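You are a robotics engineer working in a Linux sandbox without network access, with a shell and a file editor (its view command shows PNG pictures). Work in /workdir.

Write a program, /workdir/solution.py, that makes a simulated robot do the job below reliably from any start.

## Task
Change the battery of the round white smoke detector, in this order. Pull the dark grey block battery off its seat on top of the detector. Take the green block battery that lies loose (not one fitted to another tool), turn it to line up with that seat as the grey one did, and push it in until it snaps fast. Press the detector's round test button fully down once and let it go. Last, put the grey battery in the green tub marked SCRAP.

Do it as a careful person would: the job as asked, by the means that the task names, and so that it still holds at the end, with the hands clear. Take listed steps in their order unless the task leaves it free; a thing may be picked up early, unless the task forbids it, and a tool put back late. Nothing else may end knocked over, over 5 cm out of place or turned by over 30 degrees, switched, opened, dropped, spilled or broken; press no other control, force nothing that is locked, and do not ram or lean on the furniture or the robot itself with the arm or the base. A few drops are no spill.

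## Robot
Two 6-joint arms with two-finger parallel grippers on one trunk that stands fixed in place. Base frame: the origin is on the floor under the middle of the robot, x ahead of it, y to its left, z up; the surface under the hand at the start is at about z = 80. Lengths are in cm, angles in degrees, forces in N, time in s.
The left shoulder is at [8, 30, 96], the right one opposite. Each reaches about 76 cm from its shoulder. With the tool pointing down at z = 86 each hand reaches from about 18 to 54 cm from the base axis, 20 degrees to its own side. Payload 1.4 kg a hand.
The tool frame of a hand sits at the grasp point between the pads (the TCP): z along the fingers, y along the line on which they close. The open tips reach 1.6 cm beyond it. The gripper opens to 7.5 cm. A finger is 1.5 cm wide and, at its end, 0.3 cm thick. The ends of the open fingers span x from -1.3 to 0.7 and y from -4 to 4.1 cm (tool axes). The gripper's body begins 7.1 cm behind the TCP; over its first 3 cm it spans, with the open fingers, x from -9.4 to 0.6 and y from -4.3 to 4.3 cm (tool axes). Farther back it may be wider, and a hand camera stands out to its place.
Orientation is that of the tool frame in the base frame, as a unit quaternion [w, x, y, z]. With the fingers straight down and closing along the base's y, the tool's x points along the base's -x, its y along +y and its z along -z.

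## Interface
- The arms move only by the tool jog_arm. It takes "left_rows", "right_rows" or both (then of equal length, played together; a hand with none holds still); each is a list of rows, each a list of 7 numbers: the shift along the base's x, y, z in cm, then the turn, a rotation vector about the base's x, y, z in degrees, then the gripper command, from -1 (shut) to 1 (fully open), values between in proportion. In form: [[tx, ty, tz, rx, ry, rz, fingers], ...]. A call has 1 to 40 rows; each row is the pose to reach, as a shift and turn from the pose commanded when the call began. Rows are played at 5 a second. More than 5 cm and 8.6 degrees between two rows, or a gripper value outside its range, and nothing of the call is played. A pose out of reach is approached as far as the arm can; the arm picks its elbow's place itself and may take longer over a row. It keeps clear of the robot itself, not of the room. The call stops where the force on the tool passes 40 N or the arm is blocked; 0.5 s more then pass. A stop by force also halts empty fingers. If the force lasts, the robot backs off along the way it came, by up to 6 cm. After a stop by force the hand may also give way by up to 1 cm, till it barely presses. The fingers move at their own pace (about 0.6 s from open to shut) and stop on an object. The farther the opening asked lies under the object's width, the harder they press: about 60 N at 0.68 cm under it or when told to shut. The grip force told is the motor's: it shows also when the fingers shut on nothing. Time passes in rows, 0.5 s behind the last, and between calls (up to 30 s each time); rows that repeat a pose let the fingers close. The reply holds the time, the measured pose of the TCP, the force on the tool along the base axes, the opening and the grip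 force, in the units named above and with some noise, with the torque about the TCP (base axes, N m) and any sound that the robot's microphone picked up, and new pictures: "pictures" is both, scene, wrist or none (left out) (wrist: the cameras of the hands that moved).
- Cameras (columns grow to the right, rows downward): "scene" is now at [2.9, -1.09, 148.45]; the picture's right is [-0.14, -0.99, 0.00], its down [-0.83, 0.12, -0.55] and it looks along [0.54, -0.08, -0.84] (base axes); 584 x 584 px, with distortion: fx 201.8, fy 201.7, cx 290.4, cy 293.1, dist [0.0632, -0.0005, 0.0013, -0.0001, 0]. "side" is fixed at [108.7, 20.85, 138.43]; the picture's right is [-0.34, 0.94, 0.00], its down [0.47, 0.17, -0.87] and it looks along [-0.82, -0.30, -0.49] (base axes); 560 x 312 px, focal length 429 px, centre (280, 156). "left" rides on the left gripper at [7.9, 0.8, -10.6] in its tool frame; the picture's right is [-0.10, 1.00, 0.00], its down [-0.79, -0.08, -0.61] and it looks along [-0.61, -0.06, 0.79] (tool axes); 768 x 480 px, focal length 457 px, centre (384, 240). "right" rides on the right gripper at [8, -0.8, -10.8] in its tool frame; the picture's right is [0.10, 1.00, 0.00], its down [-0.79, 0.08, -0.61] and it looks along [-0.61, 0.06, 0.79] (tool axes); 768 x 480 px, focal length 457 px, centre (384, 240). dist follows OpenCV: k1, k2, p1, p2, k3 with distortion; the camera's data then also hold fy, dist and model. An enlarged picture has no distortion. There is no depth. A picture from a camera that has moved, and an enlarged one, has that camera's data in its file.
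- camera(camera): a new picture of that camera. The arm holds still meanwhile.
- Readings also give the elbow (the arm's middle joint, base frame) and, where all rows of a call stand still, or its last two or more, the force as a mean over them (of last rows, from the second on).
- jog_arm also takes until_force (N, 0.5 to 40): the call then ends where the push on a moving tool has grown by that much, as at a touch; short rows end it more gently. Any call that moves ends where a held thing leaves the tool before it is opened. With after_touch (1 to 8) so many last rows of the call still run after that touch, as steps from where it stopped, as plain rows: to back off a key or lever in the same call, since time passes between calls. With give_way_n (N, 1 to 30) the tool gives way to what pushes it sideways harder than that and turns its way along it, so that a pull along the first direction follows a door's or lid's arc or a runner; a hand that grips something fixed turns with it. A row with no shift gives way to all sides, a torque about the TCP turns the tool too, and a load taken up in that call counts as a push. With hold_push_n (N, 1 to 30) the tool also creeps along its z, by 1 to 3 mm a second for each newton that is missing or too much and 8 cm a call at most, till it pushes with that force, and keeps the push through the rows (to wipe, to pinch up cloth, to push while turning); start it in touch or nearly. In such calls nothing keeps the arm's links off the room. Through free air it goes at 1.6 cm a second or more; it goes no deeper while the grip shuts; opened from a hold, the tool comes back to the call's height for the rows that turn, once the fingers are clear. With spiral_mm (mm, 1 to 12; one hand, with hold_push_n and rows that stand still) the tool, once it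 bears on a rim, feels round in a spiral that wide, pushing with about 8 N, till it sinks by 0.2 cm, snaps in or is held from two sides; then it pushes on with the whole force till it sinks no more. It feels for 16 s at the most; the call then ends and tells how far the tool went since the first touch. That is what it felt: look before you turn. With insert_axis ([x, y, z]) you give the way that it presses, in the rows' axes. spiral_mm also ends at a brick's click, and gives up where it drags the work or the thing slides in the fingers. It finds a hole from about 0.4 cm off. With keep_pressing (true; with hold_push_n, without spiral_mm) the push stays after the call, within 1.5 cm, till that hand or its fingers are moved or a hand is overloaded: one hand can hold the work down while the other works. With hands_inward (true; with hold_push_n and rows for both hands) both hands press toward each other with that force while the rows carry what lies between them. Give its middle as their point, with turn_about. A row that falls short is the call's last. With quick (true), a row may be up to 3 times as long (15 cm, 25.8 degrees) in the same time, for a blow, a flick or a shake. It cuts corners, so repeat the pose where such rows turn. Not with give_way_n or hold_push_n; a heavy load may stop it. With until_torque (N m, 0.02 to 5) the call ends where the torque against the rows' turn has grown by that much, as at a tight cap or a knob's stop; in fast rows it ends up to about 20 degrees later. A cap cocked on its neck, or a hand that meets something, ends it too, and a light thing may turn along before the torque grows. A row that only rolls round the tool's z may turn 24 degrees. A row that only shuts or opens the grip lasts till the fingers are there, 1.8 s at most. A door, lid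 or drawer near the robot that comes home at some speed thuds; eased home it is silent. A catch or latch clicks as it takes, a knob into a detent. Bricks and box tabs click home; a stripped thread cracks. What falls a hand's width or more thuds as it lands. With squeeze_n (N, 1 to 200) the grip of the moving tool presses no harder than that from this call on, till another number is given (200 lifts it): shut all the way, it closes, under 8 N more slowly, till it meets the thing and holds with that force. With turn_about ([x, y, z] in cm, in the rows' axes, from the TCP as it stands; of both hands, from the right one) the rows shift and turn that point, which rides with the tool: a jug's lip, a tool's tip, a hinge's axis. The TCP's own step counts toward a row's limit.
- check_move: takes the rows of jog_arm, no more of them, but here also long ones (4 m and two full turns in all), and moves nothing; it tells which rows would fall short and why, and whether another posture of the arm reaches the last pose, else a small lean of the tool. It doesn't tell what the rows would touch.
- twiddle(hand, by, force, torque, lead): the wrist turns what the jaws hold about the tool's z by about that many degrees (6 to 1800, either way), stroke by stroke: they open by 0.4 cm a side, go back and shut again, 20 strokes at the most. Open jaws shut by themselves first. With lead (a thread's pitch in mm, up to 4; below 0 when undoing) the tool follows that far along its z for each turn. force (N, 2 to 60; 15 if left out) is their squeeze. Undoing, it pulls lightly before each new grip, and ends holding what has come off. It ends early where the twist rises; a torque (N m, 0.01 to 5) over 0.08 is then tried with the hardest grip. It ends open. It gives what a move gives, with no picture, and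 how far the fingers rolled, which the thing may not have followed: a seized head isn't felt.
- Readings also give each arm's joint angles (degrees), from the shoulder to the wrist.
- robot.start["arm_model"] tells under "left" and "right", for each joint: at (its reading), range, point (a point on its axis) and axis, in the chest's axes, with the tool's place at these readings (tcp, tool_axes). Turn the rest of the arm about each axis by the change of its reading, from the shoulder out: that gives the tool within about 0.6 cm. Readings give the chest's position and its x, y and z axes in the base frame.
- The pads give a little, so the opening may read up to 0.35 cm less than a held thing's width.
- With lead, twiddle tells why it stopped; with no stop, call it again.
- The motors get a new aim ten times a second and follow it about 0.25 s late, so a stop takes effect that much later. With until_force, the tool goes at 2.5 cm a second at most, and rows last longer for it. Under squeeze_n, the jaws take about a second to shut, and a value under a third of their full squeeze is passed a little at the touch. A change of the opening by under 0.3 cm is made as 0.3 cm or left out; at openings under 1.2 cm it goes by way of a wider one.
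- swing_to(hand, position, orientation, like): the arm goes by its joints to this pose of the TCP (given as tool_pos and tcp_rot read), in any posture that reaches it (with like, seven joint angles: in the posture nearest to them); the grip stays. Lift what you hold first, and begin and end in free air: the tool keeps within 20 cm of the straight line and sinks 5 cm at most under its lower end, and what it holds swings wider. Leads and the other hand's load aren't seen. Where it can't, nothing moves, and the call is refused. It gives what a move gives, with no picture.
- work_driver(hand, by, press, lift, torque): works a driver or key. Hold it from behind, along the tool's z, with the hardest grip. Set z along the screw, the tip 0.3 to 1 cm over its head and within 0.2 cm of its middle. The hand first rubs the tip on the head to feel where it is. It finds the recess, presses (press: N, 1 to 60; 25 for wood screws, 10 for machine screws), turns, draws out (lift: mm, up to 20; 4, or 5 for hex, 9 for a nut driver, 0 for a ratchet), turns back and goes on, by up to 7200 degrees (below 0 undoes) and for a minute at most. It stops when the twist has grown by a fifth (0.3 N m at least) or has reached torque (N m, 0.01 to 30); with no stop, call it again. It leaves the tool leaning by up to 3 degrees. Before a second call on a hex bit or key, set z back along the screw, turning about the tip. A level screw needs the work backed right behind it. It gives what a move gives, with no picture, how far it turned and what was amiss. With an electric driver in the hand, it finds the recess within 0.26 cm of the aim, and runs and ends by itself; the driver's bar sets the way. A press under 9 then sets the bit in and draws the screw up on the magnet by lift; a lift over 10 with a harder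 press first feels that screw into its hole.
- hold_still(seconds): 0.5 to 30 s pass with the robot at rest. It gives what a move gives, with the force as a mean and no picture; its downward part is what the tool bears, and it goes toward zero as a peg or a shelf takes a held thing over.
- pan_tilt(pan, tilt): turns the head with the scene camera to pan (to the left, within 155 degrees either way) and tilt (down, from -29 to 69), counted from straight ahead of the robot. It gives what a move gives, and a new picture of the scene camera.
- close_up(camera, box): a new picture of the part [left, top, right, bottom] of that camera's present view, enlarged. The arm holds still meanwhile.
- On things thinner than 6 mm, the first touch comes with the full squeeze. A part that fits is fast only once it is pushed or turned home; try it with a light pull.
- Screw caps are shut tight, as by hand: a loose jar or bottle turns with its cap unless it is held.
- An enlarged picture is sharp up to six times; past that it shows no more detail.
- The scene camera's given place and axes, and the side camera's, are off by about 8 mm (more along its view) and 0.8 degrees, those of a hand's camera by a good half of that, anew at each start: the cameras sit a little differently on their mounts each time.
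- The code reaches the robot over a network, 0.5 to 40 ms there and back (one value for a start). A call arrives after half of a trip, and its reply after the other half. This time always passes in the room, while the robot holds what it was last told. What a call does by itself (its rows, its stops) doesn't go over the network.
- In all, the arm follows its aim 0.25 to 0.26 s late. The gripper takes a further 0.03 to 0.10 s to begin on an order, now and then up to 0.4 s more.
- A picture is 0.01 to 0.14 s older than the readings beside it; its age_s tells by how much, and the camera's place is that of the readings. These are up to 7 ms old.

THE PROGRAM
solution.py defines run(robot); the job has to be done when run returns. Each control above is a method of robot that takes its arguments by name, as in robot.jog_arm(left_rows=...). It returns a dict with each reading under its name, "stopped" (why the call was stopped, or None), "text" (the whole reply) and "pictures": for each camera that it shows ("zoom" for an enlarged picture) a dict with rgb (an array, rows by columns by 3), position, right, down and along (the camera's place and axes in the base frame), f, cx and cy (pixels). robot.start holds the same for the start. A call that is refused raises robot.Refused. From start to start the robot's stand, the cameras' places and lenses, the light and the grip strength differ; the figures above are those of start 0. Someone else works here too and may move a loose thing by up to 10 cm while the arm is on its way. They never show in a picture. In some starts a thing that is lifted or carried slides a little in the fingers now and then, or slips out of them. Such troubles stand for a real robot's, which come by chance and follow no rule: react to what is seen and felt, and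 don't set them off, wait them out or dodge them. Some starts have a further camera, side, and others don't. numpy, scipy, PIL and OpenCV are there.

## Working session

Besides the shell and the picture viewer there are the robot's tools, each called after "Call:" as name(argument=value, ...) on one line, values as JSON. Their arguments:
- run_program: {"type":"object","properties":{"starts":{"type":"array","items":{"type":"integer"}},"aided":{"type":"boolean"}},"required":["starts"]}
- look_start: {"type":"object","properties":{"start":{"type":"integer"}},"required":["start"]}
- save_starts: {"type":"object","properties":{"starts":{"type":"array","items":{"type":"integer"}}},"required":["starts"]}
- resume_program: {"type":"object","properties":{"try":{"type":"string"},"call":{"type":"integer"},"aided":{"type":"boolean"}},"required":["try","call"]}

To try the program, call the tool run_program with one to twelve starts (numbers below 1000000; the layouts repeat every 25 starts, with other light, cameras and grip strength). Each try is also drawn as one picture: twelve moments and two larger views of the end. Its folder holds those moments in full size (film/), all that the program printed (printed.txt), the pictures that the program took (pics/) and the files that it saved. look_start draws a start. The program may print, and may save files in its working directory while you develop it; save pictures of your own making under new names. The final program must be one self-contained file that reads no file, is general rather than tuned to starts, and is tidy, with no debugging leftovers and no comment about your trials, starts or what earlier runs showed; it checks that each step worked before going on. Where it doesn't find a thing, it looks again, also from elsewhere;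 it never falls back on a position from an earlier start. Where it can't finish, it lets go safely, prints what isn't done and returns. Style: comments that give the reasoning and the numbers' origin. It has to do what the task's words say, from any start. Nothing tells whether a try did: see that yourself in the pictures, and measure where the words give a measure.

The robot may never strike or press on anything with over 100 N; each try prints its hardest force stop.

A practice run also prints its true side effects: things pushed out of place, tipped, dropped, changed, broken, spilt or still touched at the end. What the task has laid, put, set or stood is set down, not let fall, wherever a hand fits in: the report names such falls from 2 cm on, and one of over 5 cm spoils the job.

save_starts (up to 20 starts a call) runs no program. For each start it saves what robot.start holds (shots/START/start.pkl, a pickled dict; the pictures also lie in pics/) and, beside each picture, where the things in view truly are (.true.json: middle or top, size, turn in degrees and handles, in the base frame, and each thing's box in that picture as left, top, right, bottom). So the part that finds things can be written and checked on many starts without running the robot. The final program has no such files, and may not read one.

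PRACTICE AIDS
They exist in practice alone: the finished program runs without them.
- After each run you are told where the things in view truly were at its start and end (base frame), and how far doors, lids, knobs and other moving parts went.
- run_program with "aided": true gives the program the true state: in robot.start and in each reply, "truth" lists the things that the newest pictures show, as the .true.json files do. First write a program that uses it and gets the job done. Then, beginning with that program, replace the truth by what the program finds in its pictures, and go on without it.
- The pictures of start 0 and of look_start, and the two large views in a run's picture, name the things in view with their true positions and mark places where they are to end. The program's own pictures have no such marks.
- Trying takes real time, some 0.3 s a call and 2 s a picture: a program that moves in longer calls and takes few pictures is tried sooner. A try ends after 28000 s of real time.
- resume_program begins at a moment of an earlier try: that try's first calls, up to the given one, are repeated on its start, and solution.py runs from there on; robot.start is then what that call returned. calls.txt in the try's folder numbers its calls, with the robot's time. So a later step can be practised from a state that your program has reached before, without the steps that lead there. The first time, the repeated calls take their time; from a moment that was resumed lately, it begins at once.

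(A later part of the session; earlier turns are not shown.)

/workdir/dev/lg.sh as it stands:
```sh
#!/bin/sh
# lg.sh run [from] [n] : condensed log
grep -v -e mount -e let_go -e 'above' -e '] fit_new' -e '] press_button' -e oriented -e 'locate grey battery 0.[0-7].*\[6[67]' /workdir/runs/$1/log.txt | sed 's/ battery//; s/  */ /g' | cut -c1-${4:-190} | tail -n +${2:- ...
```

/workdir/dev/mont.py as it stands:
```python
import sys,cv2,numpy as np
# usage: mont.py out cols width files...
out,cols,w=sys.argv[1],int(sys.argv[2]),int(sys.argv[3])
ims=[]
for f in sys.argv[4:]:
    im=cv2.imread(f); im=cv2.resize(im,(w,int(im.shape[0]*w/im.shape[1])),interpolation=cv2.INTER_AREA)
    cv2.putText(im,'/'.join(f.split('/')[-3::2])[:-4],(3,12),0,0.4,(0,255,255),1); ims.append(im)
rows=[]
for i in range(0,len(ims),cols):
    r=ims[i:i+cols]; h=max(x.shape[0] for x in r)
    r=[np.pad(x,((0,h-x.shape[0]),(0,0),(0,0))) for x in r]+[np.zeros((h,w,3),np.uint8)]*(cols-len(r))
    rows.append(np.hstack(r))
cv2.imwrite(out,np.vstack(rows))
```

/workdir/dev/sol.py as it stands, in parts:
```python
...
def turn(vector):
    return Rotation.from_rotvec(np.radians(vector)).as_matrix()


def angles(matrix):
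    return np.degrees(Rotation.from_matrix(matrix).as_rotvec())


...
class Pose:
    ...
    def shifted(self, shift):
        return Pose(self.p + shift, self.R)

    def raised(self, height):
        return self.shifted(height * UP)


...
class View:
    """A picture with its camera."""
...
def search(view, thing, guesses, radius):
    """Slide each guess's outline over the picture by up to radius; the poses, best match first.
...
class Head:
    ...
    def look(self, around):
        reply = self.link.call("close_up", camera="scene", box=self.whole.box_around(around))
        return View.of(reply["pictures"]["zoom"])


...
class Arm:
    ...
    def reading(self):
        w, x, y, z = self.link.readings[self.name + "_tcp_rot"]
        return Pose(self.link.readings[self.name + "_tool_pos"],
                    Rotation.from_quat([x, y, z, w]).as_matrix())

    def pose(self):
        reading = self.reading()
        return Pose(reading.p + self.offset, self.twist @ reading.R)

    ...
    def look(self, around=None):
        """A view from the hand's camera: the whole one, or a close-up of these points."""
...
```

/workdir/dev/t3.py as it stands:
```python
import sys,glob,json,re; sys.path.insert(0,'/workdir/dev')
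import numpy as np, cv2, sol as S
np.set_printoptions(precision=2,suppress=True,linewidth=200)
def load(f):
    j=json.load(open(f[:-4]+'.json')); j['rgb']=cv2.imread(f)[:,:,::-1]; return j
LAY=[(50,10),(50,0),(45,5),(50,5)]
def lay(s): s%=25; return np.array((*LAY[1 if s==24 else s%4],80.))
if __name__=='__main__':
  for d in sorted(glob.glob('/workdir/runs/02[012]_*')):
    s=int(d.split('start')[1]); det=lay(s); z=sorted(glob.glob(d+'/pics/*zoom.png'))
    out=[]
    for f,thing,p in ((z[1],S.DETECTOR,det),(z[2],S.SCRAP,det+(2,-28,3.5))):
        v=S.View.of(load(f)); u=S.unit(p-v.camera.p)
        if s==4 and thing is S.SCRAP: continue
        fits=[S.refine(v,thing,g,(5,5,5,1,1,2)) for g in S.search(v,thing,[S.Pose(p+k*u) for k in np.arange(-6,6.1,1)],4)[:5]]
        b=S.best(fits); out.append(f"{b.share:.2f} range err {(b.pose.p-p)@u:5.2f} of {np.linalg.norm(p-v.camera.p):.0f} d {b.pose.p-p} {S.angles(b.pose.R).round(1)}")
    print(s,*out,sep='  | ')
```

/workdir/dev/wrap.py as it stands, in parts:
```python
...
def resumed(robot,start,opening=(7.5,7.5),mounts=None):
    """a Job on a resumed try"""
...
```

Call:
run_program(starts=[4,10,15,16,17,18], aided=true)

```text
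start 4: the program ran to its end; ended at 199 s after 167 calls; force stops 0; side effects: offcut tub was pushed out of place; picture: runs/034_start4/film.png
truly, at the start (base frame, cm): smoke detector middle [50.0, 10.0, 81.5], turned 0.0 degrees; smoke detector test button middle [50.0, 7.8, 83.4], slid to -0.0 (shut 0.0, open 0.4); grey block battery middle [50.0, 12.0, 83.9], turned 0.0 degrees; green offcut tub middle [52.0, -18.0, 83.5], turned -90.0 degrees; green block battery middle [50.0, 23.0, 80.8], turned 0.0 degrees; pipe offcut middle [49.2, -21.0, 81.1], turned -81.0 degrees; pipe offcut middle [52.2, -20.9, 81.1], turned -63.0 degrees; pipe offcut middle [49.2, -14.0, 81.1], turned -90.0 degrees; pipe offcut middle [52.2, -13.9, 81.1], turned -72.0 degrees; pipe offcut middle [55.2, -13.9, 81.1], turned -54.0 degrees; oak moulding middle [67.0, -39.0, 84.0], turned -90.0 degrees; fixing batten middle [68.0, 37.0, 82.2], turned -90.0 degrees; skirting sample middle [67.5, -16.0, 85.9], turned -90.0 degrees; stud offcut middle [68.0, 12.0, 83.1], turned -90.0 degrees; claw hammer middle [80.8, 31.3, 81.6], turned -90.0 degrees; glue gun trigger middle [74.1, -55.4, 88.5], slid to -0.0 (shut 0.0, open 1.2)
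truly, at the end (base frame, cm): smoke detector middle [49.9, 10.1, 81.5], turned 1.0 degrees; smoke detector test button middle [50.0, 7.9, 83.4], slid to -0.0 (shut 0.0, open 0.4); grey block battery middle [58.1, -29.4, 81.2], turned 0.0 degrees; green offcut tub middle [54.9, -29.2, 83.5], turned -90.0 degrees; pipe offcut middle [52.1, -31.8, 81.2], turned -81.0 degrees; pipe offcut middle [55.2, -31.7, 81.2], turned -63.0 degrees; pipe offcut middle [52.1, -24.8, 81.2], turned -90.0 degrees; pipe offcut middle [55.1, -24.8, 81.2], turned -72.0 degrees; pipe offcut middle [57.9, -24.7, 81.1], turned -54.0 degrees; green block battery middle [49.9, 12.1, 83.9], turned 0.0 degrees; fixing batten middle [68.0, 37.0, 82.2], turned -90.0 degrees; oak moulding middle [67.0, -39.0, 84.0], turned -90.0 degrees; sunk screw head middle [68.0, 27.0, 84.4], turned to -0.0 degrees (shut 0.0, open 360.0); proud nail middle [68.0, 12.0, 87.3], slid to 0.0 (shut 0.0, open 1.6)
truly, parts that move: smoke detector test button slides from 0 (shut) to 4 (open) mm: -0 at the start, -0 to 4 on the way, -0 at the end; glue gun trigger slides from 0 (shut) to 12 (open) mm: -0 at the start, -0 to -0 on the way, -0 at the end; glue gun switch turns from -8 (shut) to 8 (open) degrees: -8 at the start, -8 to -8 on the way, -8 at the end; middle screw head turns from 0 (shut) to 360 (open) degrees: -0 at the start, -0 to -0 on the way, -0 at the end; left screw head turns from 0 (shut) to 360 (open) degrees: -0 at the start, -0 to -0 on the way, -0 at the end; sunk screw head turns from 0 (shut) to 360 (open) degrees: -0 at the start, -0 to -0 on the way, -0 at the end; middle screw slides from 0 (shut) to 22 (open) mm: -0 at the start, -0 to -0 on the way, -0 at the end; proud nail slides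 from 0 (shut) to 16 (open) mm: 0 at the start, 0 to 0 on the way, 0 at the end
done: pull off the grey battery
done: snap in the green battery
done: press the test button
setback: the tub is not where it was
done: put the grey battery in the tub

start 10: the program ran to its end; ended at 191 s after 160 calls; force stops 0; side effects: none; picture: runs/034_start10/film.png
truly, at the start (base frame, cm): smoke detector middle [45.0, 5.0, 81.5], turned 0.0 degrees; smoke detector test button middle [45.0, 2.8, 83.4], slid to -0.0 (shut 0.0, open 0.4); grey block battery middle [45.0, 7.0, 83.9], turned 0.0 degrees; green offcut tub middle [47.0, -23.0, 83.5], turned -90.0 degrees; green block battery middle [45.0, 18.0, 80.8], turned 0.0 degrees; pipe offcut middle [44.2, -26.0, 81.1], turned -81.0 degrees; pipe offcut middle [47.2, -25.9, 81.1], turned -63.0 degrees; pipe offcut middle [44.2, -19.0, 81.1], turned -90.0 degrees; pipe offcut middle [47.2, -18.9, 81.1], turned -72.0 degrees; pipe offcut middle [50.2, -18.9, 81.1], turned -54.0 degrees; fixing batten middle [63.0, 32.0, 82.2], turned -90.0 degrees; stud offcut middle [63.0, 7.0, 83.1], turned -90.0 degrees; skirting sample middle [62.5, -21.0, 85.9], turned -90.0 degrees; oak moulding middle [62.0, -44.0, 84.0], turned -90.0 degrees; claw hammer middle [75.8, 26.3, 81.6], turned -90.0 degrees; drill driver chuck middle [78.7, 41.0, 100.7], turned to -0.0 degrees (shut 0.0, open 360.0)
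truly, at the end (base frame, cm): smoke detector middle [44.8, 5.2, 81.5], turned 1.0 degrees; smoke detector test button middle [44.9, 3.0, 83.4], slid to -0.0 (shut 0.0, open 0.4); grey block battery middle [50.7, -25.5, 81.2], turned 0.0 degrees; green offcut tub middle [47.0, -23.5, 83.5], turned -90.0 degrees; pipe offcut middle [44.2, -26.5, 81.2], turned -81.0 degrees; pipe offcut middle [47.2, -26.4, 81.2], turned -63.0 degrees; pipe offcut middle [44.2, -19.5, 81.2], turned -90.0 degrees; pipe offcut middle [47.2, -19.4, 81.2], turned -71.0 degrees; pipe offcut middle [50.1, -19.3, 81.2], turned -53.0 degrees; oak moulding middle [62.0, -44.0, 84.0], turned -90.0 degrees; fixing batten middle [63.0, 32.0, 82.2], turned -90.0 degrees; green block battery middle [44.8, 7.2, 83.9], turned 0.0 degrees; sunk screw head middle [63.0, 22.0, 84.4], turned to -0.0 degrees (shut 0.0, open 360.0); skirting sample middle [62.5, -21.0, 85.9], turned -90.0 degrees
truly, parts that move: smoke detector test button slides from 0 (shut) to 4 (open) mm: -0 at the start, -0 to 4 on the way, -0 at the end; drill driver chuck turns from 0 (shut) to 360 (open) degrees: -0 at the start, -0 to -0 on the way, -0 at the end; glue gun trigger slides from 0 (shut) to 12 (open) mm: -0 at the start, -0 to -0 on the way, -0 at the end; glue gun switch turns from -8 (shut) to 8 (open) degrees: -8 at the start, -8 to -8 on the way, -8 at the end; left screw head turns from 0 (shut) to 360 (open) degrees: -0 at the start, -0 to -0 on the way, -0 at the end; middle screw head turns from 0 (shut) to 360 (open) degrees: -0 at the start, -0 to -0 on the way, -0 at the end; sunk screw head turns from 0 (shut) to 360 (open) degrees: -0 at the start, -0 to -0 on the way, -0 at the end; middle screw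 slides from 0 (shut) to 22 (open) mm: -0 at the start, -0 to -0 on the way, -0 at the end
setback: the grey battery slipped out of the left hand
done: pull off the grey battery
done: snap in the green battery
done: press the test button
done: put the grey battery in the tub

start 15: the program ran to its end; ended at 167 s after 140 calls; force stops 0; side effects: none; picture: runs/034_start15/film.png
truly, at the start (base frame, cm): smoke detector middle [50.0, 5.0, 81.5], turned 0.0 degrees; smoke detector test button middle [50.0, 2.8, 83.4], slid to -0.0 (shut 0.0, open 0.4); grey block battery middle [50.0, 7.0, 83.9], turned 0.0 degrees; green offcut tub middle [52.0, -23.0, 83.5], turned -90.0 degrees; pipe offcut middle [49.2, -26.0, 81.1], turned -81.0 degrees; pipe offcut middle [52.2, -25.9, 81.1], turned -63.0 degrees; pipe offcut middle [49.2, -19.0, 81.1], turned -90.0 degrees; green block battery middle [50.0, 18.0, 80.8], turned 0.0 degrees; pipe offcut middle [52.2, -18.9, 81.1], turned -72.0 degrees; pipe offcut middle [55.2, -18.9, 81.1], turned -54.0 degrees; fixing batten middle [68.0, 32.0, 82.2], turned -90.0 degrees; skirting sample middle [67.5, -21.0, 85.9], turned -90.0 degrees; oak moulding middle [67.0, -44.0, 84.0], turned -90.0 degrees; proud nail middle [68.0, 7.0, 87.3], slid to 0.0 (shut 0.0, open 1.6); stud offcut middle [68.0, 7.0, 83.1], turned -90.0 degrees; claw hammer middle [80.8, 26.3, 81.6], turned -90.0 degrees
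truly, at the end (base frame, cm): smoke detector middle [50.0, 4.9, 81.5], turned 0.0 degrees; smoke detector test button middle [50.0, 2.7, 83.4], slid to -0.0 (shut 0.0, open 0.4); grey block battery middle [55.2, -23.3, 81.2], turned 1.0 degrees; green offcut tub middle [52.0, -23.0, 83.5], turned -90.0 degrees; pipe offcut middle [49.2, -26.0, 81.1], turned -81.0 degrees; pipe offcut middle [52.2, -25.9, 81.1], turned -63.0 degrees; pipe offcut middle [49.2, -19.0, 81.1], turned -90.0 degrees; pipe offcut middle [52.2, -18.9, 81.1], turned -72.0 degrees; pipe offcut middle [55.1, -18.5, 81.1], turned -52.0 degrees; oak moulding middle [67.0, -44.0, 84.0], turned -90.0 degrees; fixing batten middle [68.0, 32.0, 82.2], turned -90.0 degrees; green block battery middle [50.0, 6.9, 83.9], turned 0.0 degrees; sunk screw head middle [68.0, 22.0, 84.4], turned to -0.0 degrees (shut 0.0, open 360.0); skirting sample middle [67.5, -21.0, 85.9], turned -90.0 degrees
truly, parts that move: smoke detector test button slides from 0 (shut) to 4 (open) mm: -0 at the start, -0 to 4 on the way, -0 at the end; proud nail slides from 0 (shut) to 16 (open) mm: 0 at the start, 0 to 0 on the way, 0 at the end; fluted dowel slides from 0 (shut) to 25 (open) mm: 0 at the start, 0 to 0 on the way, 0 at the end; left screw head turns from 0 (shut) to 360 (open) degrees: -0 at the start, -0 to -0 on the way, -0 at the end; middle screw head turns from 0 (shut) to 360 (open) degrees: -0 at the start, -0 to -0 on the way, -0 at the end; sunk screw head turns from 0 (shut) to 360 (open) degrees: -0 at the start, -0 to -0 on the way, -0 at the end; middle screw slides from 0 (shut) to 22 (open) mm: -0 at the start, -0 to -0 on the way, -0 at the end; left screw slides from 0 (shut) to 22 (open)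 mm: -0 at the start, -0 to -0 on the way, -0 at the end
done: pull off the grey battery
done: snap in the green battery
done: press the test button
setback: the grey battery is not where it was
setback: the grey battery lies at another angle
done: put the grey battery in the tub

start 16: the program ran to its end; ended at 154 s after 126 calls; force stops 0; side effects: none; picture: runs/034_start16/film.png
truly, at the start (base frame, cm): smoke detector middle [50.0, 10.0, 81.5], turned 0.0 degrees; smoke detector test button middle [50.0, 7.8, 83.4], slid to -0.0 (shut 0.0, open 0.4); grey block battery middle [50.0, 12.0, 83.9], turned 0.0 degrees; green offcut tub middle [52.0, -18.0, 83.5], turned -90.0 degrees; green block battery middle [50.0, 23.0, 80.8], turned 0.0 degrees; pipe offcut middle [49.2, -21.0, 81.1], turned -81.0 degrees; pipe offcut middle [52.2, -20.9, 81.1], turned -63.0 degrees; pipe offcut middle [49.2, -14.0, 81.1], turned -90.0 degrees; pipe offcut middle [52.2, -13.9, 81.1], turned -72.0 degrees; pipe offcut middle [55.2, -13.9, 81.1], turned -54.0 degrees; middle screw head middle [68.0, 37.0, 86.6], turned to -0.0 degrees (shut 0.0, open 360.0); fixing batten middle [68.0, 37.0, 82.2], turned -90.0 degrees; oak moulding middle [67.0, -39.0, 84.0], turned -90.0 degrees; skirting sample middle [67.5, -16.0, 85.9], turned -90.0 degrees; proud nail middle [68.0, 12.0, 87.3], slid to 0.0 (shut 0.0, open 1.6); stud offcut middle [68.0, 12.0, 83.1], turned -90.0 degrees
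truly, at the end (base frame, cm): smoke detector middle [49.9, 10.2, 81.5], turned 0.0 degrees; smoke detector test button middle [49.9, 8.0, 83.4], slid to -0.0 (shut 0.0, open 0.4); grey block battery middle [55.3, -18.6, 81.2], turned 1.0 degrees; green offcut tub middle [52.0, -18.0, 83.5], turned -90.0 degrees; pipe offcut middle [49.2, -21.0, 81.1], turned -81.0 degrees; pipe offcut middle [52.2, -20.9, 81.1], turned -63.0 degrees; pipe offcut middle [49.2, -14.0, 81.1], turned -90.0 degrees; pipe offcut middle [52.2, -13.9, 81.1], turned -72.0 degrees; oak moulding middle [67.0, -39.0, 84.0], turned -90.0 degrees; green block battery middle [49.8, 12.2, 83.9], turned -1.0 degrees; middle screw head middle [68.0, 37.0, 86.6], turned to -0.0 degrees (shut 0.0, open 360.0); pipe offcut middle [55.2, -13.8, 81.1], turned -54.0 degrees; fixing batten middle [68.0, 37.0, 82.2], turned -90.0 degrees; sunk screw head middle [68.0, 27.0, 84.4], turned to -0.0 degrees (shut 0.0, open 360.0); glue gun trigger middle [74.1, -55.4, 88.5], slid to -0.0 (shut 0.0, open 1.2); glue gun switch middle [75.0, -57.0, 94.9], turned to -8.0 degrees (shut -8.0, open 8.0)
truly, parts that move: smoke detector test button slides from 0 (shut) to 4 (open) mm: -0 at the start, -0 to 4 on the way, -0 at the end; middle screw head turns from 0 (shut) to 360 (open) degrees: -0 at the start, -0 to -0 on the way, -0 at the end; proud nail slides from 0 (shut) to 16 (open) mm: 0 at the start, 0 to 0 on the way, 0 at the end; fluted dowel slides from 0 (shut) to 25 (open) mm: 0 at the start, 0 to 0 on the way, 0 at the end; left screw head turns from 0 (shut) to 360 (open) degrees: -0 at the start, -0 to -0 on the way, -0 at the end; sunk screw head turns from 0 (shut) to 360 (open) degrees: -0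 at the start, -0 to -0 on the way, -0 at the end; middle screw slides from 0 (shut) to 22 (open) mm: -0 at the start, -0 to -0 on the way, -0 at the end; left screw slides from 0 (shut) to 22 (open) mm: -0 at the start, -0 to -0 on the way, -0 at the end
done: pull off the grey battery
done: snap in the green battery
done: press the test button
done: put the grey battery in the tub

start 17: the program ran to its end; ended at 158 s after 130 calls; force stops 0; side effects: none; picture: runs/034_start17/film.png
truly, at the start (base frame, cm): smoke detector middle [50.0, 0.0, 81.5], turned 0.0 degrees; smoke detector test button middle [50.0, -2.2, 83.4], slid to -0.0 (shut 0.0, open 0.4); grey block battery middle [50.0, 2.0, 83.9], turned 0.0 degrees; green offcut tub middle [52.0, -28.0, 83.5], turned -90.0 degrees; pipe offcut middle [49.2, -31.0, 81.1], turned -81.0 degrees; pipe offcut middle [49.2, -24.0, 81.1], turned -90.0 degrees; pipe offcut middle [52.2, -30.9, 81.1], turned -63.0 degrees; pipe offcut middle [52.2, -23.9, 81.1], turned -72.0 degrees; pipe offcut middle [55.2, -23.9, 81.1], turned -54.0 degrees; green block battery middle [50.0, 13.0, 80.8], turned 0.0 degrees; fixing batten middle [68.0, 27.0, 82.2], turned -90.0 degrees; skirting sample middle [67.5, -26.0, 85.9], turned -90.0 degrees; oak moulding middle [67.0, -49.0, 84.0], turned -90.0 degrees; stud offcut middle [68.0, 2.0, 83.1], turned -90.0 degrees; fluted dowel middle [81.0, -30.0, 85.2], slid to 0.0 (shut 0.0, open 2.5); dowel joint block middle [81.0, -30.0, 82.0], turned -90.0 degrees
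truly, at the end (base frame, cm): smoke detector middle [50.0, 0.1, 81.5], turned 1.0 degrees; smoke detector test button middle [50.1, -2.1, 83.4], slid to -0.0 (shut 0.0, open 0.4); grey block battery middle [55.2, -28.2, 81.2], turned 0.0 degrees; green offcut tub middle [52.0, -28.0, 83.5], turned -90.0 degrees; pipe offcut middle [49.2, -31.0, 81.2], turned -81.0 degrees; pipe offcut middle [52.2, -30.9, 81.2], turned -63.0 degrees; pipe offcut middle [49.2, -24.0, 81.2], turned -90.0 degrees; pipe offcut middle [52.2, -23.9, 81.2], turned -72.0 degrees; pipe offcut middle [55.6, -23.0, 81.2], turned -52.0 degrees; oak moulding middle [67.0, -49.0, 84.0], turned -90.0 degrees; skirting sample middle [67.5, -26.0, 85.9], turned -90.0 degrees; fixing batten middle [68.0, 27.0, 82.2], turned -90.0 degrees
truly, parts that move: smoke detector test button slides from 0 (shut) to 4 (open) mm: -0 at the start, -0 to 4 on the way, -0 at the end; fluted dowel slides from 0 (shut) to 25 (open) mm: 0 at the start, 0 to 0 on the way, 0 at the end; left screw head turns from 0 (shut) to 360 (open) degrees: -0 at the start, -0 to -0 on the way, -0 at the end; middle screw head turns from 0 (shut) to 360 (open) degrees: -0 at the start, -0 to -0 on the way, -0 at the end; sunk screw head turns from 0 (shut) to 360 (open) degrees: -0 at the start, -0 to -0 on the way, -0 at the end; middle screw slides from 0 (shut) to 22 (open) mm: -0 at the start, -0 to -0 on the way, -0 at the end; proud nail slides from 0 (shut) to 16 (open) mm: 0 at the start, 0 to 0 on the way, 0 at the end; left screw slides from 0 (shut) to 22 (open) mm: -0 at the start, -0 to -0 on the way, -0 at the end
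done: pull off the grey battery
done: snap in the green battery
done: press the test button
done: put the grey battery in the tub

start 18: the program ran to its end; ended at 153 s after 124 calls; force stops 0; side effects: none; picture: runs/034_start18/film.png
truly, at the start (base frame, cm): smoke detector middle [45.0, 5.0, 81.5], turned 0.0 degrees; smoke detector test button middle [45.0, 2.8, 83.4], slid to -0.0 (shut 0.0, open 0.4); grey block battery middle [45.0, 7.0, 83.9], turned 0.0 degrees; green offcut tub middle [47.0, -23.0, 83.5], turned -90.0 degrees; green block battery middle [45.0, 18.0, 80.8], turned 0.0 degrees; pipe offcut middle [44.2, -26.0, 81.1], turned -81.0 degrees; pipe offcut middle [47.2, -25.9, 81.1], turned -63.0 degrees; pipe offcut middle [44.2, -19.0, 81.1], turned -90.0 degrees; pipe offcut middle [47.2, -18.9, 81.1], turned -72.0 degrees; pipe offcut middle [50.2, -18.9, 81.1], turned -54.0 degrees; fixing batten middle [63.0, 32.0, 82.2], turned -90.0 degrees; stud offcut middle [63.0, 7.0, 83.1], turned -90.0 degrees; skirting sample middle [62.5, -21.0, 85.9], turned -90.0 degrees; oak moulding middle [62.0, -44.0, 84.0], turned -90.0 degrees; claw hammer middle [75.8, 26.3, 81.6], turned -90.0 degrees; drill driver chuck middle [78.7, 41.0, 100.7], turned to -0.0 degrees (shut 0.0, open 360.0)
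truly, at the end (base frame, cm): smoke detector middle [45.0, 5.2, 81.5], turned 0.0 degrees; smoke detector test button middle [45.0, 3.0, 83.4], slid to -0.0 (shut 0.0, open 0.4); grey block battery middle [50.0, -23.3, 81.2], turned 0.0 degrees; green offcut tub middle [47.0, -23.0, 83.5], turned -90.0 degrees; pipe offcut middle [44.2, -26.0, 81.1], turned -81.0 degrees; pipe offcut middle [47.2, -25.9, 81.1], turned -63.0 degrees; pipe offcut middle [44.2, -19.0, 81.1], turned -90.0 degrees; pipe offcut middle [47.2, -18.9, 81.1], turned -72.0 degrees; pipe offcut middle [50.2, -18.9, 81.1], turned -54.0 degrees; oak moulding middle [62.0, -44.0, 84.0], turned -90.0 degrees; fixing batten middle [63.0, 32.0, 82.2], turned -90.0 degrees; green block battery middle [45.0, 7.2, 83.9], turned 1.0 degrees; sunk screw head middle [63.0, 22.0, 84.4], turned to -0.0 degrees (shut 0.0, open 360.0); skirting sample middle [62.5, -21.0, 85.9], turned -90.0 degrees
truly, parts that move: smoke detector test button slides from 0 (shut) to 4 (open) mm: -0 at the start, -0 to 4 on the way, -0 at the end; drill driver chuck turns from 0 (shut) to 360 (open) degrees: -0 at the start, -0 to -0 on the way, -0 at the end; glue gun trigger slides from 0 (shut) to 12 (open) mm: -0 at the start, -0 to -0 on the way, -0 at the end; glue gun switch turns from -8 (shut) to 8 (open) degrees: -8 at the start, -8 to -8 on the way, -8 at the end; left screw head turns from 0 (shut) to 360 (open) degrees: -0 at the start, -0 to -0 on the way, -0 at the end; middle screw head turns from 0 (shut) to 360 (open) degrees: -0 at the start, -0 to -0 on the way, -0 at the end; sunk screw head turns from 0 (shut) to 360 (open) degrees: -0 at the start, -0 to -0 on the way, -0 at the end; middle screw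 slides from 0 (shut) to 22 (open) mm: -0 at the start, -0 to -0 on the way, -0 at the end
done: pull off the grey battery
done: snap in the green battery
done: press the test button
done: put the grey battery in the tub
```

```bash
cd /workdir && for s in 4 10; do n=$(sh dev/lg.sh 034_start$s 1 999 | grep -n scrap_old | head -1 | cut -d: -f1); sh dev/lg.sh 034_start$s $n 22 200; echo; done; grep -h "above.*tub" runs/034_start4/log.txt | cut -c1-150
```

```text
[97 t117] scrap_old []
[97 t117] pick ['right', 'the grey', (1, 1, 22)]
[102 t125] locate grey 1.00/0.55 [46.35 0.12 80.16] [-0.7 0.1 -0.7] d [-0.6 -0.7 -0.8 -0.7 0.1 -1.4] | true [48.4, 0.2, 80.8] y-1.0 t0 o020
[105 t129] settle r [0.2, 1.5] [46.03 0.14 83.73] err [ 0.05 0.02 0.13 0.03 -0.26 0.09] F [0.3, 0.2, -1.3] w 3.96
[106 t129] locate grey 0.99/1.00 [46.86 0.52 81.4 ] [ 0. -1.4 -0.9] d [ 0.5 0.4 1.2 0. -1.4 -0.1] | true [48.4, 0.2, 80.8] y-1.0 t0 o021
[106 t129] close_on ['right', 'the grey', (1, 1, 22)]
[109 t132] settle r [0.12] [46.57 0.58 82.47] err [ 0.08 0.05 -0.16 0.19 -0.37 0.03] F [2.0, 1.2, -0.5] w 3.96
[110 t134] fingers r [0.0] [46.48 0.5 82.52] err F [-2.0, -0.1, 0.3] w 2.48
[110 t134] carry ['right', '[ 51.75 -17.02 81.16] [-0. 0.4 0.1]']
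[113 t138] locate scrap tub 0.18/0.47 [ 52.08 -16.79 84.48] [ 0.3 -0.8 0.1] d [ 1.3 0.2 1. 0.3 -0.8 -0.1] | true [54.5, -27.0, 83.5] y-90.0 t0 o022
[113 t138] >> setback: the tub is not where it was
[113 t138] carry ['right', '[46.86 0.52 81.4 ] [ 0. 0. -0.9]']
[117 t144] settle r [0.15] [46.5 0.52 84.48] err [-0.07 -0.01 -0.19 -0.13 -0.12 -0.05] F [7.8, 5.0, -0.7] w 2.48
[124 t150] touch_down r [] [46.5 0.43 82.62] err [-0.07 -0.1 0.15 -0.02 0.11 -0.02] F [4.4, 3.8, 4.5] w 2.48
[124 t150] release ['right']
[126 t152] fingers r [3.88] [46.45 0.44 82.6 ] err F [3.1, 1.5, -0.3] w 3.88
[127 t154] survey []
[135 t159] scrap_old []
[135 t159] pick ['right', 'the grey', (1, 1, 22)]
[138 t166] locate smoke detector 0.89/0.90 [48.89 10.33 80.68] [-0.6 -1.7 0.5] d [ 0.1 0.3 0.7 -0.6 -1.7 -0.1] | true [49.9, 10.1, 81.5] y1.0 t0 o028
[138 t166] align right [-1.97 1.29 0.52] [ 2.3 -4.6 1.6]
[142 t170] locate grey 1.00/1.00 [47.07 0.3 80.85] [ 0.2 -0.9 -0.9] d [-0.3 -0.1 -0. 0.2 -0.9 -0.1] | true [48.4, 0.1, 80.8] y-1.0 t0 o029

[119 t142] scrap_old []
[119 t142] pick ['right', 'the grey', (1, 1, 22)]
[124 t151] locate smoke detector 0.91/0.91 [45.17 5.77 79.16] [0.9 1.5 1.9] d [-0.1 0. -0.8 0.9 1.6 0.4] | true [44.8, 5.2, 81.5] y1.0 t0 o027
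[124 t151] align right [ 0.86 -0.77 -0.99] [-6.3 1.1 -0.8]
[127 t154] locate grey 0.97/0.87 [47.58 -7.9 80.89] [ 0.4 -0.5 5.5] d [ 4.1 -3.5 0.1 0.4 -0.5 -0.5] | true [47.3, -8.5, 80.8] y5.0 t0 o028
[128 t156] settle r [0.2, 1.5] [47.19 -7.83 84.12] err [-0.02 0.1 -0.2 -0.15 0.15 -0.02] F [-4.8, -2.1, 0.3] w 4.0
[129 t156] locate grey 1.00/1.00 [48.09 -8.43 80.64] [-0.2 -1.3 5.2] d [ 0.5 -0.5 -0.2 -0.1 -1.3 -0.3] | true [47.3, -8.5, 80.8] y5.0 t0 o029
[129 t156] close_on ['right', 'the grey', (1, 1, 22)]
[134 t161] settle r [0.12] [47.75 -8.39 81.88] err [ 0.03 0.07 0. 0.15 -0.33 0.02] F [3.1, 1.2, -0.7] w 4.0
[135 t163] fingers r [0.0] [47.78 -8.41 81.9 ] err F [3.9, 1.3, 0.0] w 2.52
[135 t163] carry ['right', '[ 48.53 -22.88 81.16] [-0. 0.3 0.3]']
[138 t167] locate scrap tub 1.00/0.44 [ 48.31 -24.29 83.24] [-2.4 -3.1 0.5] d [ 0.8 -1.4 -0.3 -2.4 -3.1 0.2] | true [47.0, -23.5, 83.5] y-90.0 t0 o030
[138 t167] align right [ 1.24 -1.07 -0.65] [-4. 4.2 -0.6]
[138 t167] free_floor [ 3.3 -2.3 -0. ]
[145 t175] settle r [0.15] [ 50.94 -26.56 84.32] err [-0.37 -0. -0.28 -0.06 0.54 -0.04] F [-3.1, -0.8, -0.8] w 2.52
[153 t182] touch_down r [] [ 51.74 -26.48 82.46] err [ 0.43 0.08 0.06 0.26 -1.2 0.19] F [-0.1, -0.5, 4.0] w 2.52
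[153 t182] release ['right']
[155 t184] fingers r [3.92] [ 51.75 -26.25 82.55] err F [2.1, 0.4, 0.9] w 3.92
[159 t188] locate scrap tub 1.00/0.54 [ 48.41 -24.45 83.13] [-0.3 0.2 0.5] d [ 0.1 -0.2 -0.4 -0.3 0.2 -0.1] | true [47.0, -23.5, 83.5] y-90.0 t0 o031
[159 t188] align right [ 1.21 -1.12 -0.29] [-3.7 4. -0.6]
[159 t188] >> done: put the grey in the tub
[160 t191] END real 582 {'pan_tilt': 5, 'npan_tilt': 1, 'jog_arm': 488, 'njog_arm': 126, 'close_up': 39, 'nclose_up': 16, 'camera': 31, 'ncamera': 17}

[8 t7]   above scrap tub 1.00/1.00 [ 50.75 -17.02  83.5 ] [ 0.  -0.   0.1] | true [52.0, -18.0, 83.5] y-90.0 t0 o002
[132 t159]   above scrap tub 0.46/1.00 [ 53.1 -20.7  83.5] [0.  0.  0.2] | true [54.5, -27.0, 83.5] y-90.0 t0 o024
[133 t159]   above scrap tub 1.00/1.00 [ 53.15 -25.65  83.5 ] [0.  0.  0.4] | true [54.5, -27.0, 83.5] y-90.0 t0 o025
```

View /workdir/runs/034_start4/film.png

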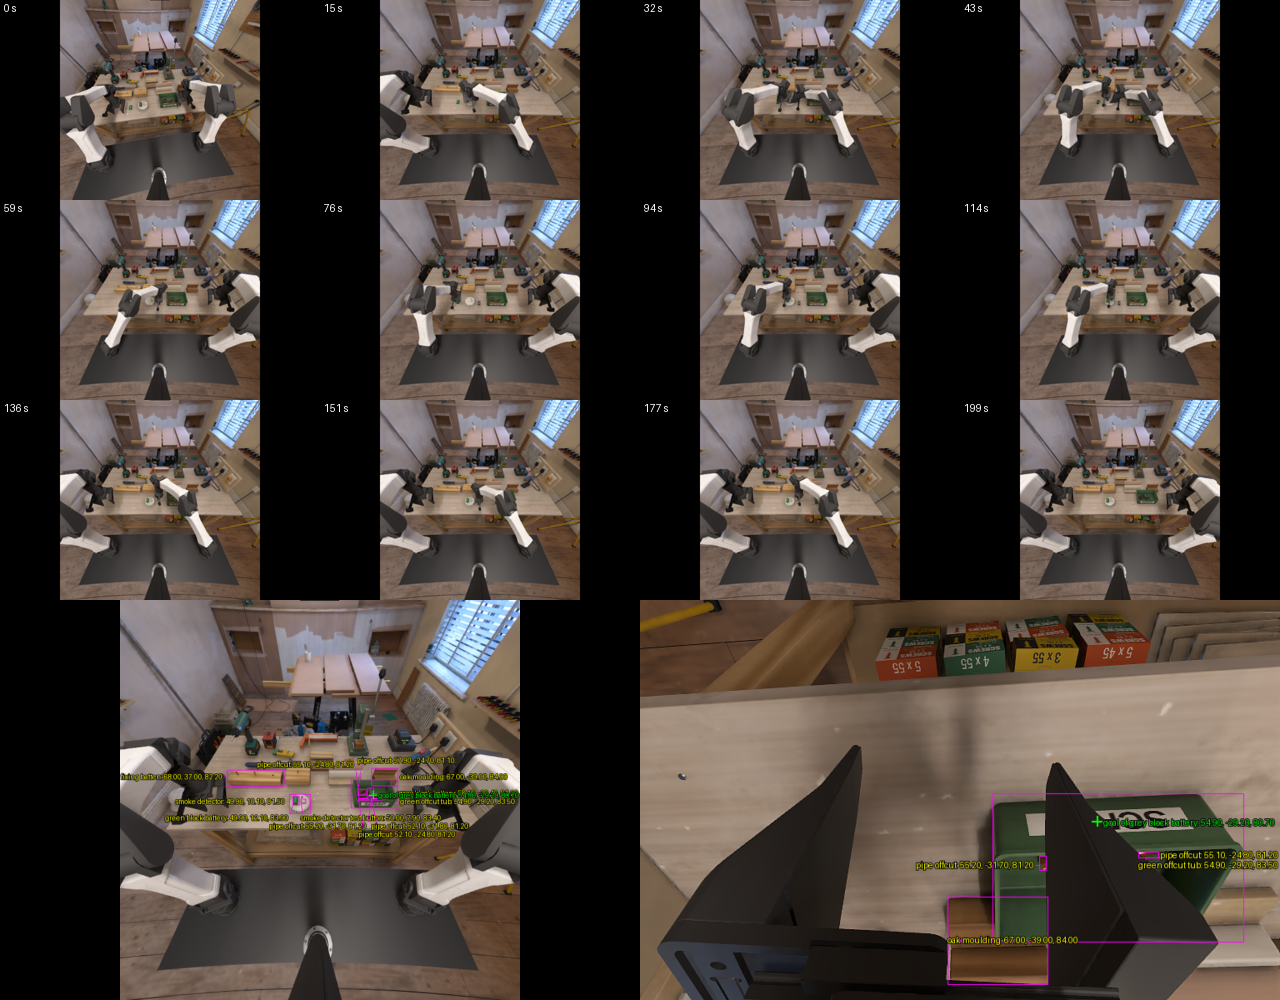

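```bash
cd /workdir && d=runs/034_start4; python3 dev/mont.py view/a.jpg 3 520 $d/o020.jpg $d/o021.jpg $d/o022.jpg runs/034_start10/o030.jpg runs/034_start10/o031.jpg $d/film/08*; grep -n "align right" $d/log.txt; sed -n 108,116p $d/calls.txt; n=$(sh dev/lg.sh 034_start4 1 999 | grep -n scrap_old | tail -1 | cut -d: -f1); sh dev/lg.sh 034_start4 $n 22 200
```

```text
14:[13 t16]     align right [-1.93  1.56  0.84] [ 2.3 -4.3  1.5]
16:[16 t20]     align right [-2.18  1.64  1.09] [ 1.7 -6.3  1.5]
117:[138 t166]     align right [-1.97  1.29  0.52] [ 2.3 -4.6  1.6]
127:[151 t180]     align right [-2.07  1.64  0.73] [-0.4 -5.3  1.8]
134:[166 t196]     align right [-2.1   1.65 -0.08] [-0.5 -5.5  1.8]
108 131.2 s jog_arm
109 132.1 s jog_arm
110 133.6 s jog_arm
111 135.5 s jog_arm
112 137.9 s jog_arm
113 137.9 s camera
114 140.4 s jog_arm
115 142.7 s jog_arm
116 143.6 s jog_arm
[135 t159] scrap_old []
[135 t159] pick ['right', 'the grey', (1, 1, 22)]
[138 t166] locate smoke detector 0.89/0.90 [48.89 10.33 80.68] [-0.6 -1.7 0.5] d [ 0.1 0.3 0.7 -0.6 -1.7 -0.1] | true [49.9, 10.1, 81.5] y1.0 t0 o028
[138 t166] align right [-1.97 1.29 0.52] [ 2.3 -4.6 1.6]
[142 t170] locate grey 1.00/1.00 [47.07 0.3 80.85] [ 0.2 -0.9 -0.9] d [-0.3 -0.1 -0. 0.2 -0.9 -0.1] | true [48.4, 0.1, 80.8] y-1.0 t0 o029
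[143 t171] settle r [0.2, 1.5] [46.55 0.21 84.24] err [-0.15 -0.1 -0.04 -0.22 0.29 0.04] F [-1.9, -0.7, -0.3] w 4.0
[144 t171] locate grey 1.00/1.00 [46.98 0.27 80.81] [ 0.3 -0.2 -1. ] d [-0.1 -0. -0. 0.3 -0.2 -0. ] | true [48.4, 0.1, 80.8] y-1.0 t0 o030
[144 t171] close_on ['right', 'the grey', (1, 1, 22)]
[147 t174] settle r [0.12] [46.63 0.28 82.04] err [ 0.02 0. -0.01 -0.1 -0.05 0.11] F [-4.6, -3.5, 0.0] w 4.0
[148 t176] fingers r [0.0] [46.63 0.22 82.06] err F [-2.9, -2.7, 0.4] w 2.48
[148 t176] carry ['right', '[ 54.15 -25.64 81.15] [-0. 0.1 0.4]']
[151 t180] locate scrap tub 1.00/0.46 [ 53.08 -27.82 83.19] [ 2.7 0.8 -0.2] d [-0.1 -2.2 -0.3 2.7 0.8 -0.6] | true [54.9, -29.2, 83.5] y-90.0 t0 o031
[151 t180] align right [-2.07 1.64 0.73] [-0.4 -5.3 1.8]
[151 t180] free_floor [ 3.3 -0.1 -0. ]
[154 t185] settle r [0.15] [ 56.15 -27.86 84.78] err [ 0.11 0.07 0.2 -0.19 -0.23 0.08] F [-6.6, 0.3, 0.0] w 2.48
[160 t190] touch_down r [] [ 56.05 -27.94 82.49] err [ 0.01 -0.01 0.11 -0.06 -0. -0.01] F [0.0, 0.6, 2.8] w 2.48
[160 t190] release ['right']
[162 t192] fingers r [3.88] [ 56.09 -27.94 82.5 ] err F [2.3, 1.0, 0.4] w 3.92
[166 t196] locate scrap tub 0.83/0.75 [ 55.28 -27.76 84.29] [ 0. 0.2 -0.4] d [ 2.2 0.1 0.8 0. 0.2 -0.3] | true [54.9, -29.2, 83.5] y-90.0 t0 o032
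[166 t196] align right [-2.1 1.65 -0.08] [-0.5 -5.5 1.8]
[166 t196] >> done: put the grey in the tub
[167 t199] END real 552 {'pan_tilt': 4, 'npan_tilt': 1, 'jog_arm': 466, 'njog_arm': 132, 'close_up': 38, 'nclose_up': 17, 'camera': 27, 'ncamera': 17}
```

View /workdir/view/a.jpg

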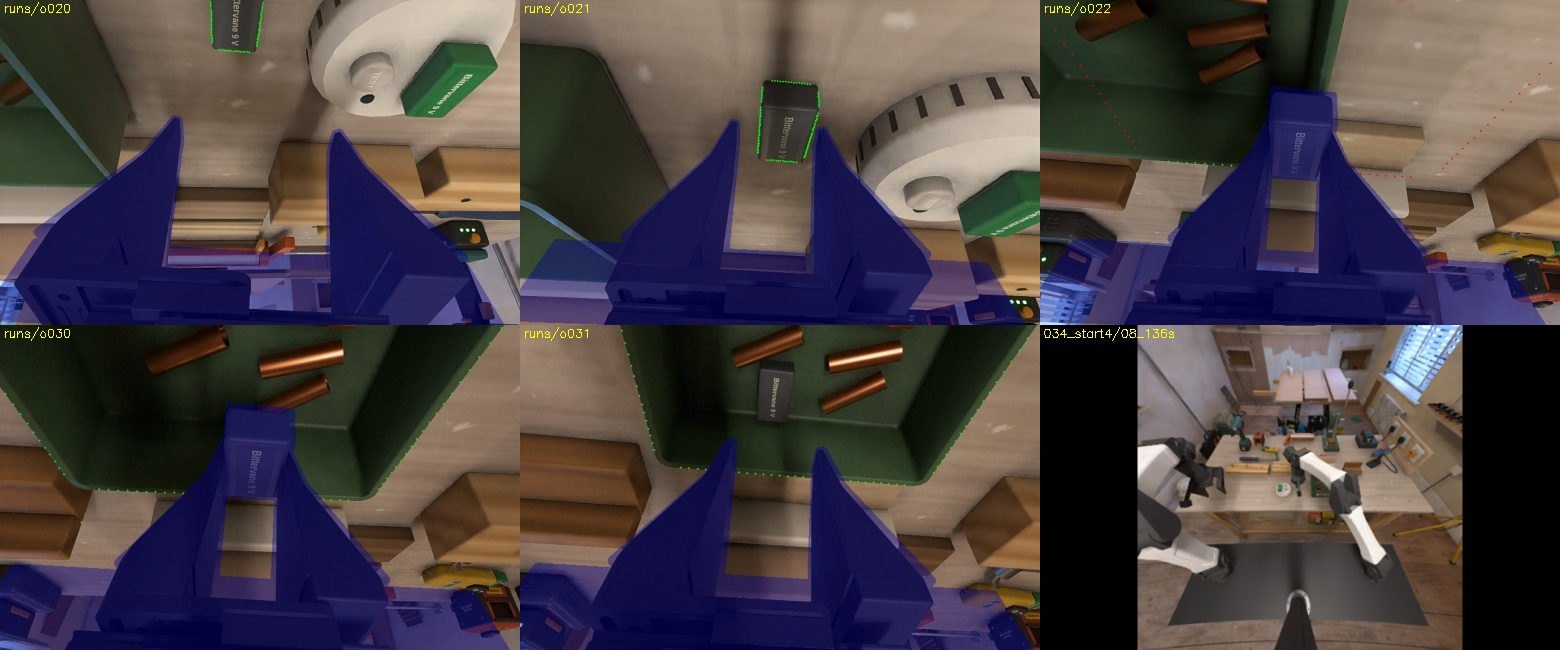

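```bash
cd /workdir/dev && cat > t11.py <<'E'
from t3 import *
import os
for s in (4,10,15,16,17,18):
    d=f'/workdir/runs/034_start{s}'
    L=open(d+'/log.txt').read().split('\n')
    for i,l in enumerate(L):
        if "carry ['right'" in l and '81.1' in l:
            fz=[x for x in L[:i] if 'fingers r' in x][-1]; z0=float(re.search(r'\] \[(.*?)\] err',fz).group(1).split()[2])
            bz=float(re.search(r'\d \[(.*?)\]',[x for x in L[:i] if 'locate grey' in x][-1].split('/')[1]).group(1).split()[2])
            off=np.array(re.search(r'right \[(.*?)\]',[x for x in L[:i] if 'align right' in x][-1]).group(1).split(),float)
            tl=[x for x in L[i:] if 'locate scrap' in x][0]; t=int(re.search(r' t(\d+)\]',tl).group(1))
            pics=sorted(glob.glob(d+'/pics/*_right.json'))
            c=[]
            for p in pics:
                j=json.load(open(p)); v=S.View.of(load(p[:-5]+'.png'))
                # tcp from camera
                A=np.array([[0.10,1.00,0.00],[-0.79,0.08,-0.61],[-0.61,0.06,0.79]]).T
                R=v.camera.R@np.linalg.inv(S.turn(S.angles(A))); tcp=v.camera.p-R@np.array([8,-.8,-10.8])
                c.append((tcp+off)[2].round(2))
            print(s,'grasp z',z0,'bat z',bz,'planned tcp z',round(z0+88.5+.85-bz,2),'pics z',c[-8:], tl.split('tub')[1][:40])
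E
python3 t11.py
```

```text
4 grasp z 82.52 bat z 81.4 planned tcp z 90.47 pics z [np.float64(88.39), np.float64(83.68), np.float64(91.14), np.float64(88.88), np.float64(86.75), np.float64(84.76), np.float64(91.15), np.float64(93.39)]  0.18/0.47 [ 52.08 -16.79  84.48] [ 0.3 
4 grasp z 82.06 bat z 80.81 planned tcp z 90.6 pics z [np.float64(87.82), np.float64(83.11), np.float64(90.57), np.float64(88.31), np.float64(86.18), np.float64(84.19), np.float64(90.58), np.float64(92.82)]  1.00/0.46 [ 53.08 -27.82  83.19] [ 2.7 
10 grasp z 81.9 bat z 80.64 planned tcp z 90.61 pics z [np.float64(87.39), np.float64(87.69), np.float64(86.3), np.float64(89.51), np.float64(86.79), np.float64(84.03), np.float64(90.24), np.float64(93.18)]  1.00/0.44 [ 48.31 -24.29  83.24] [-2.4 
15 grasp z 81.89 bat z 80.68 planned tcp z 90.56 pics z [np.float64(86.51), np.float64(86.95), np.float64(89.21), np.float64(86.69), np.float64(86.46), np.float64(84.11), np.float64(90.77), np.float64(93.02)]  1.00/0.41 [ 52.44 -24.69  83.48] [-1.4 
16 grasp z 82.68 bat z 81.68 planned tcp z 90.35 pics z [np.float64(89.67), np.float64(90.53), np.float64(86.99), np.float64(86.97), np.float64(84.77), np.float64(90.71), np.float64(93.75)]  1.00/0.46 [ 49.99 -18.99  84.12] [ 0.4 
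17 grasp z 81.38 bat z 80.39 planned tcp z 90.34 pics z [np.float64(87.67), np.float64(87.97), np.float64(86.12), np.float64(86.75), np.float64(83.89), np.float64(90.22), np.float64(92.23)]  1.00/0.46 [ 53.03 -29.9   83.08] [-1.3 
18 grasp z 82.03 bat z 80.62 planned tcp z 90.76 pics z [np.float64(87.63), np.float64(87.68), np.float64(86.23), np.float64(87.0), np.float64(83.84), np.float64(90.46), np.float64(93.03)]  1.00/0.48 [ 48.75 -24.37  83.4 ] [-2.8 
```

```bash
cd /workdir && cat > solution.py <<'E'
import sys; sys.path.insert(0,'/workdir/dev')
import wrap, numpy as np
from wrap import S
def main(robot):
    j=wrap.resumed(robot,4,(7.5,0)); arm=j.right
    arm.offset=np.array([-2.18,1.64,1.09]); arm.twist=S.turn(np.array([1.7,-6.3,1.5]))
    arm.aim=arm.reading().raised(-0.3)
    def rep(tag,t):
        g=wrap.T.get('grey block battery'); b=wrap.T.get('green offcut tub')
        print(tag,'err',(arm.pose()-t).round(2),'z',arm.pose().p[2].round(2),'true bat',g and g['centre'],g and g['tilt'],'tub',b and b['centre'])
    p0=arm.pose(); arm.look(); rep('start',p0)
    t=p0.raised(7.95); arm.via(t,1.5); arm.look(); rep('lift',t)
    for k in (1,2,3):
        u=t.shifted(np.array([4.9,-17.5,0])*k/6); arm.go(u); arm.look(); rep('side',u)
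def run(robot): wrap.run(robot,main)
E
sed -n 110,112p runs/034_start4/calls.txt
```

```text
110 133.6 s jog_arm
111 135.5 s jog_arm
112 137.9 s jog_arm
```

Call:
resume_program(try="034_start4", call=110, aided=true)

```text
start 4: the program ran to its end; ended at 140 s after 10 calls; force stops 0; side effects: old cell is still touched; picture: runs/035_start4/film.png
truly, at the start (base frame, cm): smoke detector middle [50.0, 10.0, 81.5], turned 0.0 degrees; smoke detector test button middle [50.0, 7.8, 83.4], slid to -0.0 (shut 0.0, open 0.4); grey block battery middle [50.0, 12.0, 83.9], turned 0.0 degrees; green offcut tub middle [52.0, -18.0, 83.5], turned -90.0 degrees; green block battery middle [50.0, 23.0, 80.8], turned 0.0 degrees; pipe offcut middle [49.2, -21.0, 81.1], turned -81.0 degrees; pipe offcut middle [52.2, -20.9, 81.1], turned -63.0 degrees; pipe offcut middle [49.2, -14.0, 81.1], turned -90.0 degrees; pipe offcut middle [52.2, -13.9, 81.1], turned -72.0 degrees; pipe offcut middle [55.2, -13.9, 81.1], turned -54.0 degrees; oak moulding middle [67.0, -39.0, 84.0], turned -90.0 degrees; fixing batten middle [68.0, 37.0, 82.2], turned -90.0 degrees; skirting sample middle [67.5, -16.0, 85.9], turned -90.0 degrees; stud offcut middle [68.0, 12.0, 83.1], turned -90.0 degrees; claw hammer middle [80.8, 31.3, 81.6], turned -90.0 degrees; glue gun trigger middle [74.1, -55.4, 88.5], slid to -0.0 (shut 0.0, open 1.2)
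truly, at the end (base frame, cm): smoke detector middle [49.9, 10.1, 81.5], turned 1.0 degrees; smoke detector test button middle [50.0, 7.9, 83.4], slid to -0.0 (shut 0.0, open 0.4); grey block battery middle [51.0, -8.9, 88.7], turned -1.0 degrees; green offcut tub middle [52.0, -18.0, 83.5], turned -90.0 degrees; pipe offcut middle [52.2, -13.9, 81.1], turned -72.0 degrees; pipe offcut middle [49.2, -14.0, 81.1], turned -90.0 degrees; pipe offcut middle [55.2, -13.9, 81.1], turned -54.0 degrees; pipe offcut middle [52.2, -20.9, 81.1], turned -63.0 degrees; pipe offcut middle [49.2, -21.0, 81.1], turned -81.0 degrees; skirting sample middle [67.5, -16.0, 85.9], turned -90.0 degrees; green block battery middle [49.9, 12.1, 83.9], turned 0.0 degrees; proud nail middle [68.0, 12.0, 87.3], slid to 0.0 (shut 0.0, open 1.6); stud offcut middle [68.0, 12.0, 83.1], turned -90.0 degrees; dark floorboard offcut middle [80.0, -2.0, 81.1], turned -90.0 degrees; oak moulding middle [67.0, -39.0, 84.0], turned -90.0 degrees; fixing batten middle [68.0, 37.0, 82.2], turned -90.0 degrees
truly, parts that move: smoke detector test button slides from 0 (shut) to 4 (open) mm: -0 at the start, -0 to 4 on the way, -0 at the end; glue gun trigger slides from 0 (shut) to 12 (open) mm: -0 at the start, -0 to -0 on the way, -0 at the end; glue gun switch turns from -8 (shut) to 8 (open) degrees: -8 at the start, -8 to -8 on the way, -8 at the end; sunk screw head turns from 0 (shut) to 360 (open) degrees: -0 at the start, -0 to -0 on the way, -0 at the end; proud nail slides from 0 (shut) to 16 (open) mm: 0 at the start, 0 to 0 on the way, 0 at the end
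start err [0. 0. 0. 0. 0. 0.] z 82.48 true bat [48.4, 0.2, 80.9] 0 tub [52.0, -18.0, 83.5]
lift err [-0.59 -0.41 -1.06 -1.68  2.42  0.09] z 89.37 true bat [49.2, 0.8, 90.3] 2 tub [52.0, -18.0, 83.5]
side err [ 0.3   0.08  1.83  1.32 -2.07 -0.05] z 92.26 true bat [49.6, -2.7, 91.3] 4 tub [52.0, -18.0, 83.5]
side err [ 0.08 -0.12  0.8   0.17 -0.81 -0.21] z 91.23 true bat [50.1, -6.0, 89.6] 1 tub [52.0, -18.0, 83.5]
side err [ 0.01 -0.08 -0.14 -0.14  0.35  0.09] z 90.29 true bat [51.0, -8.9, 88.7] 1 tub [52.0, -18.0, 83.5]
```

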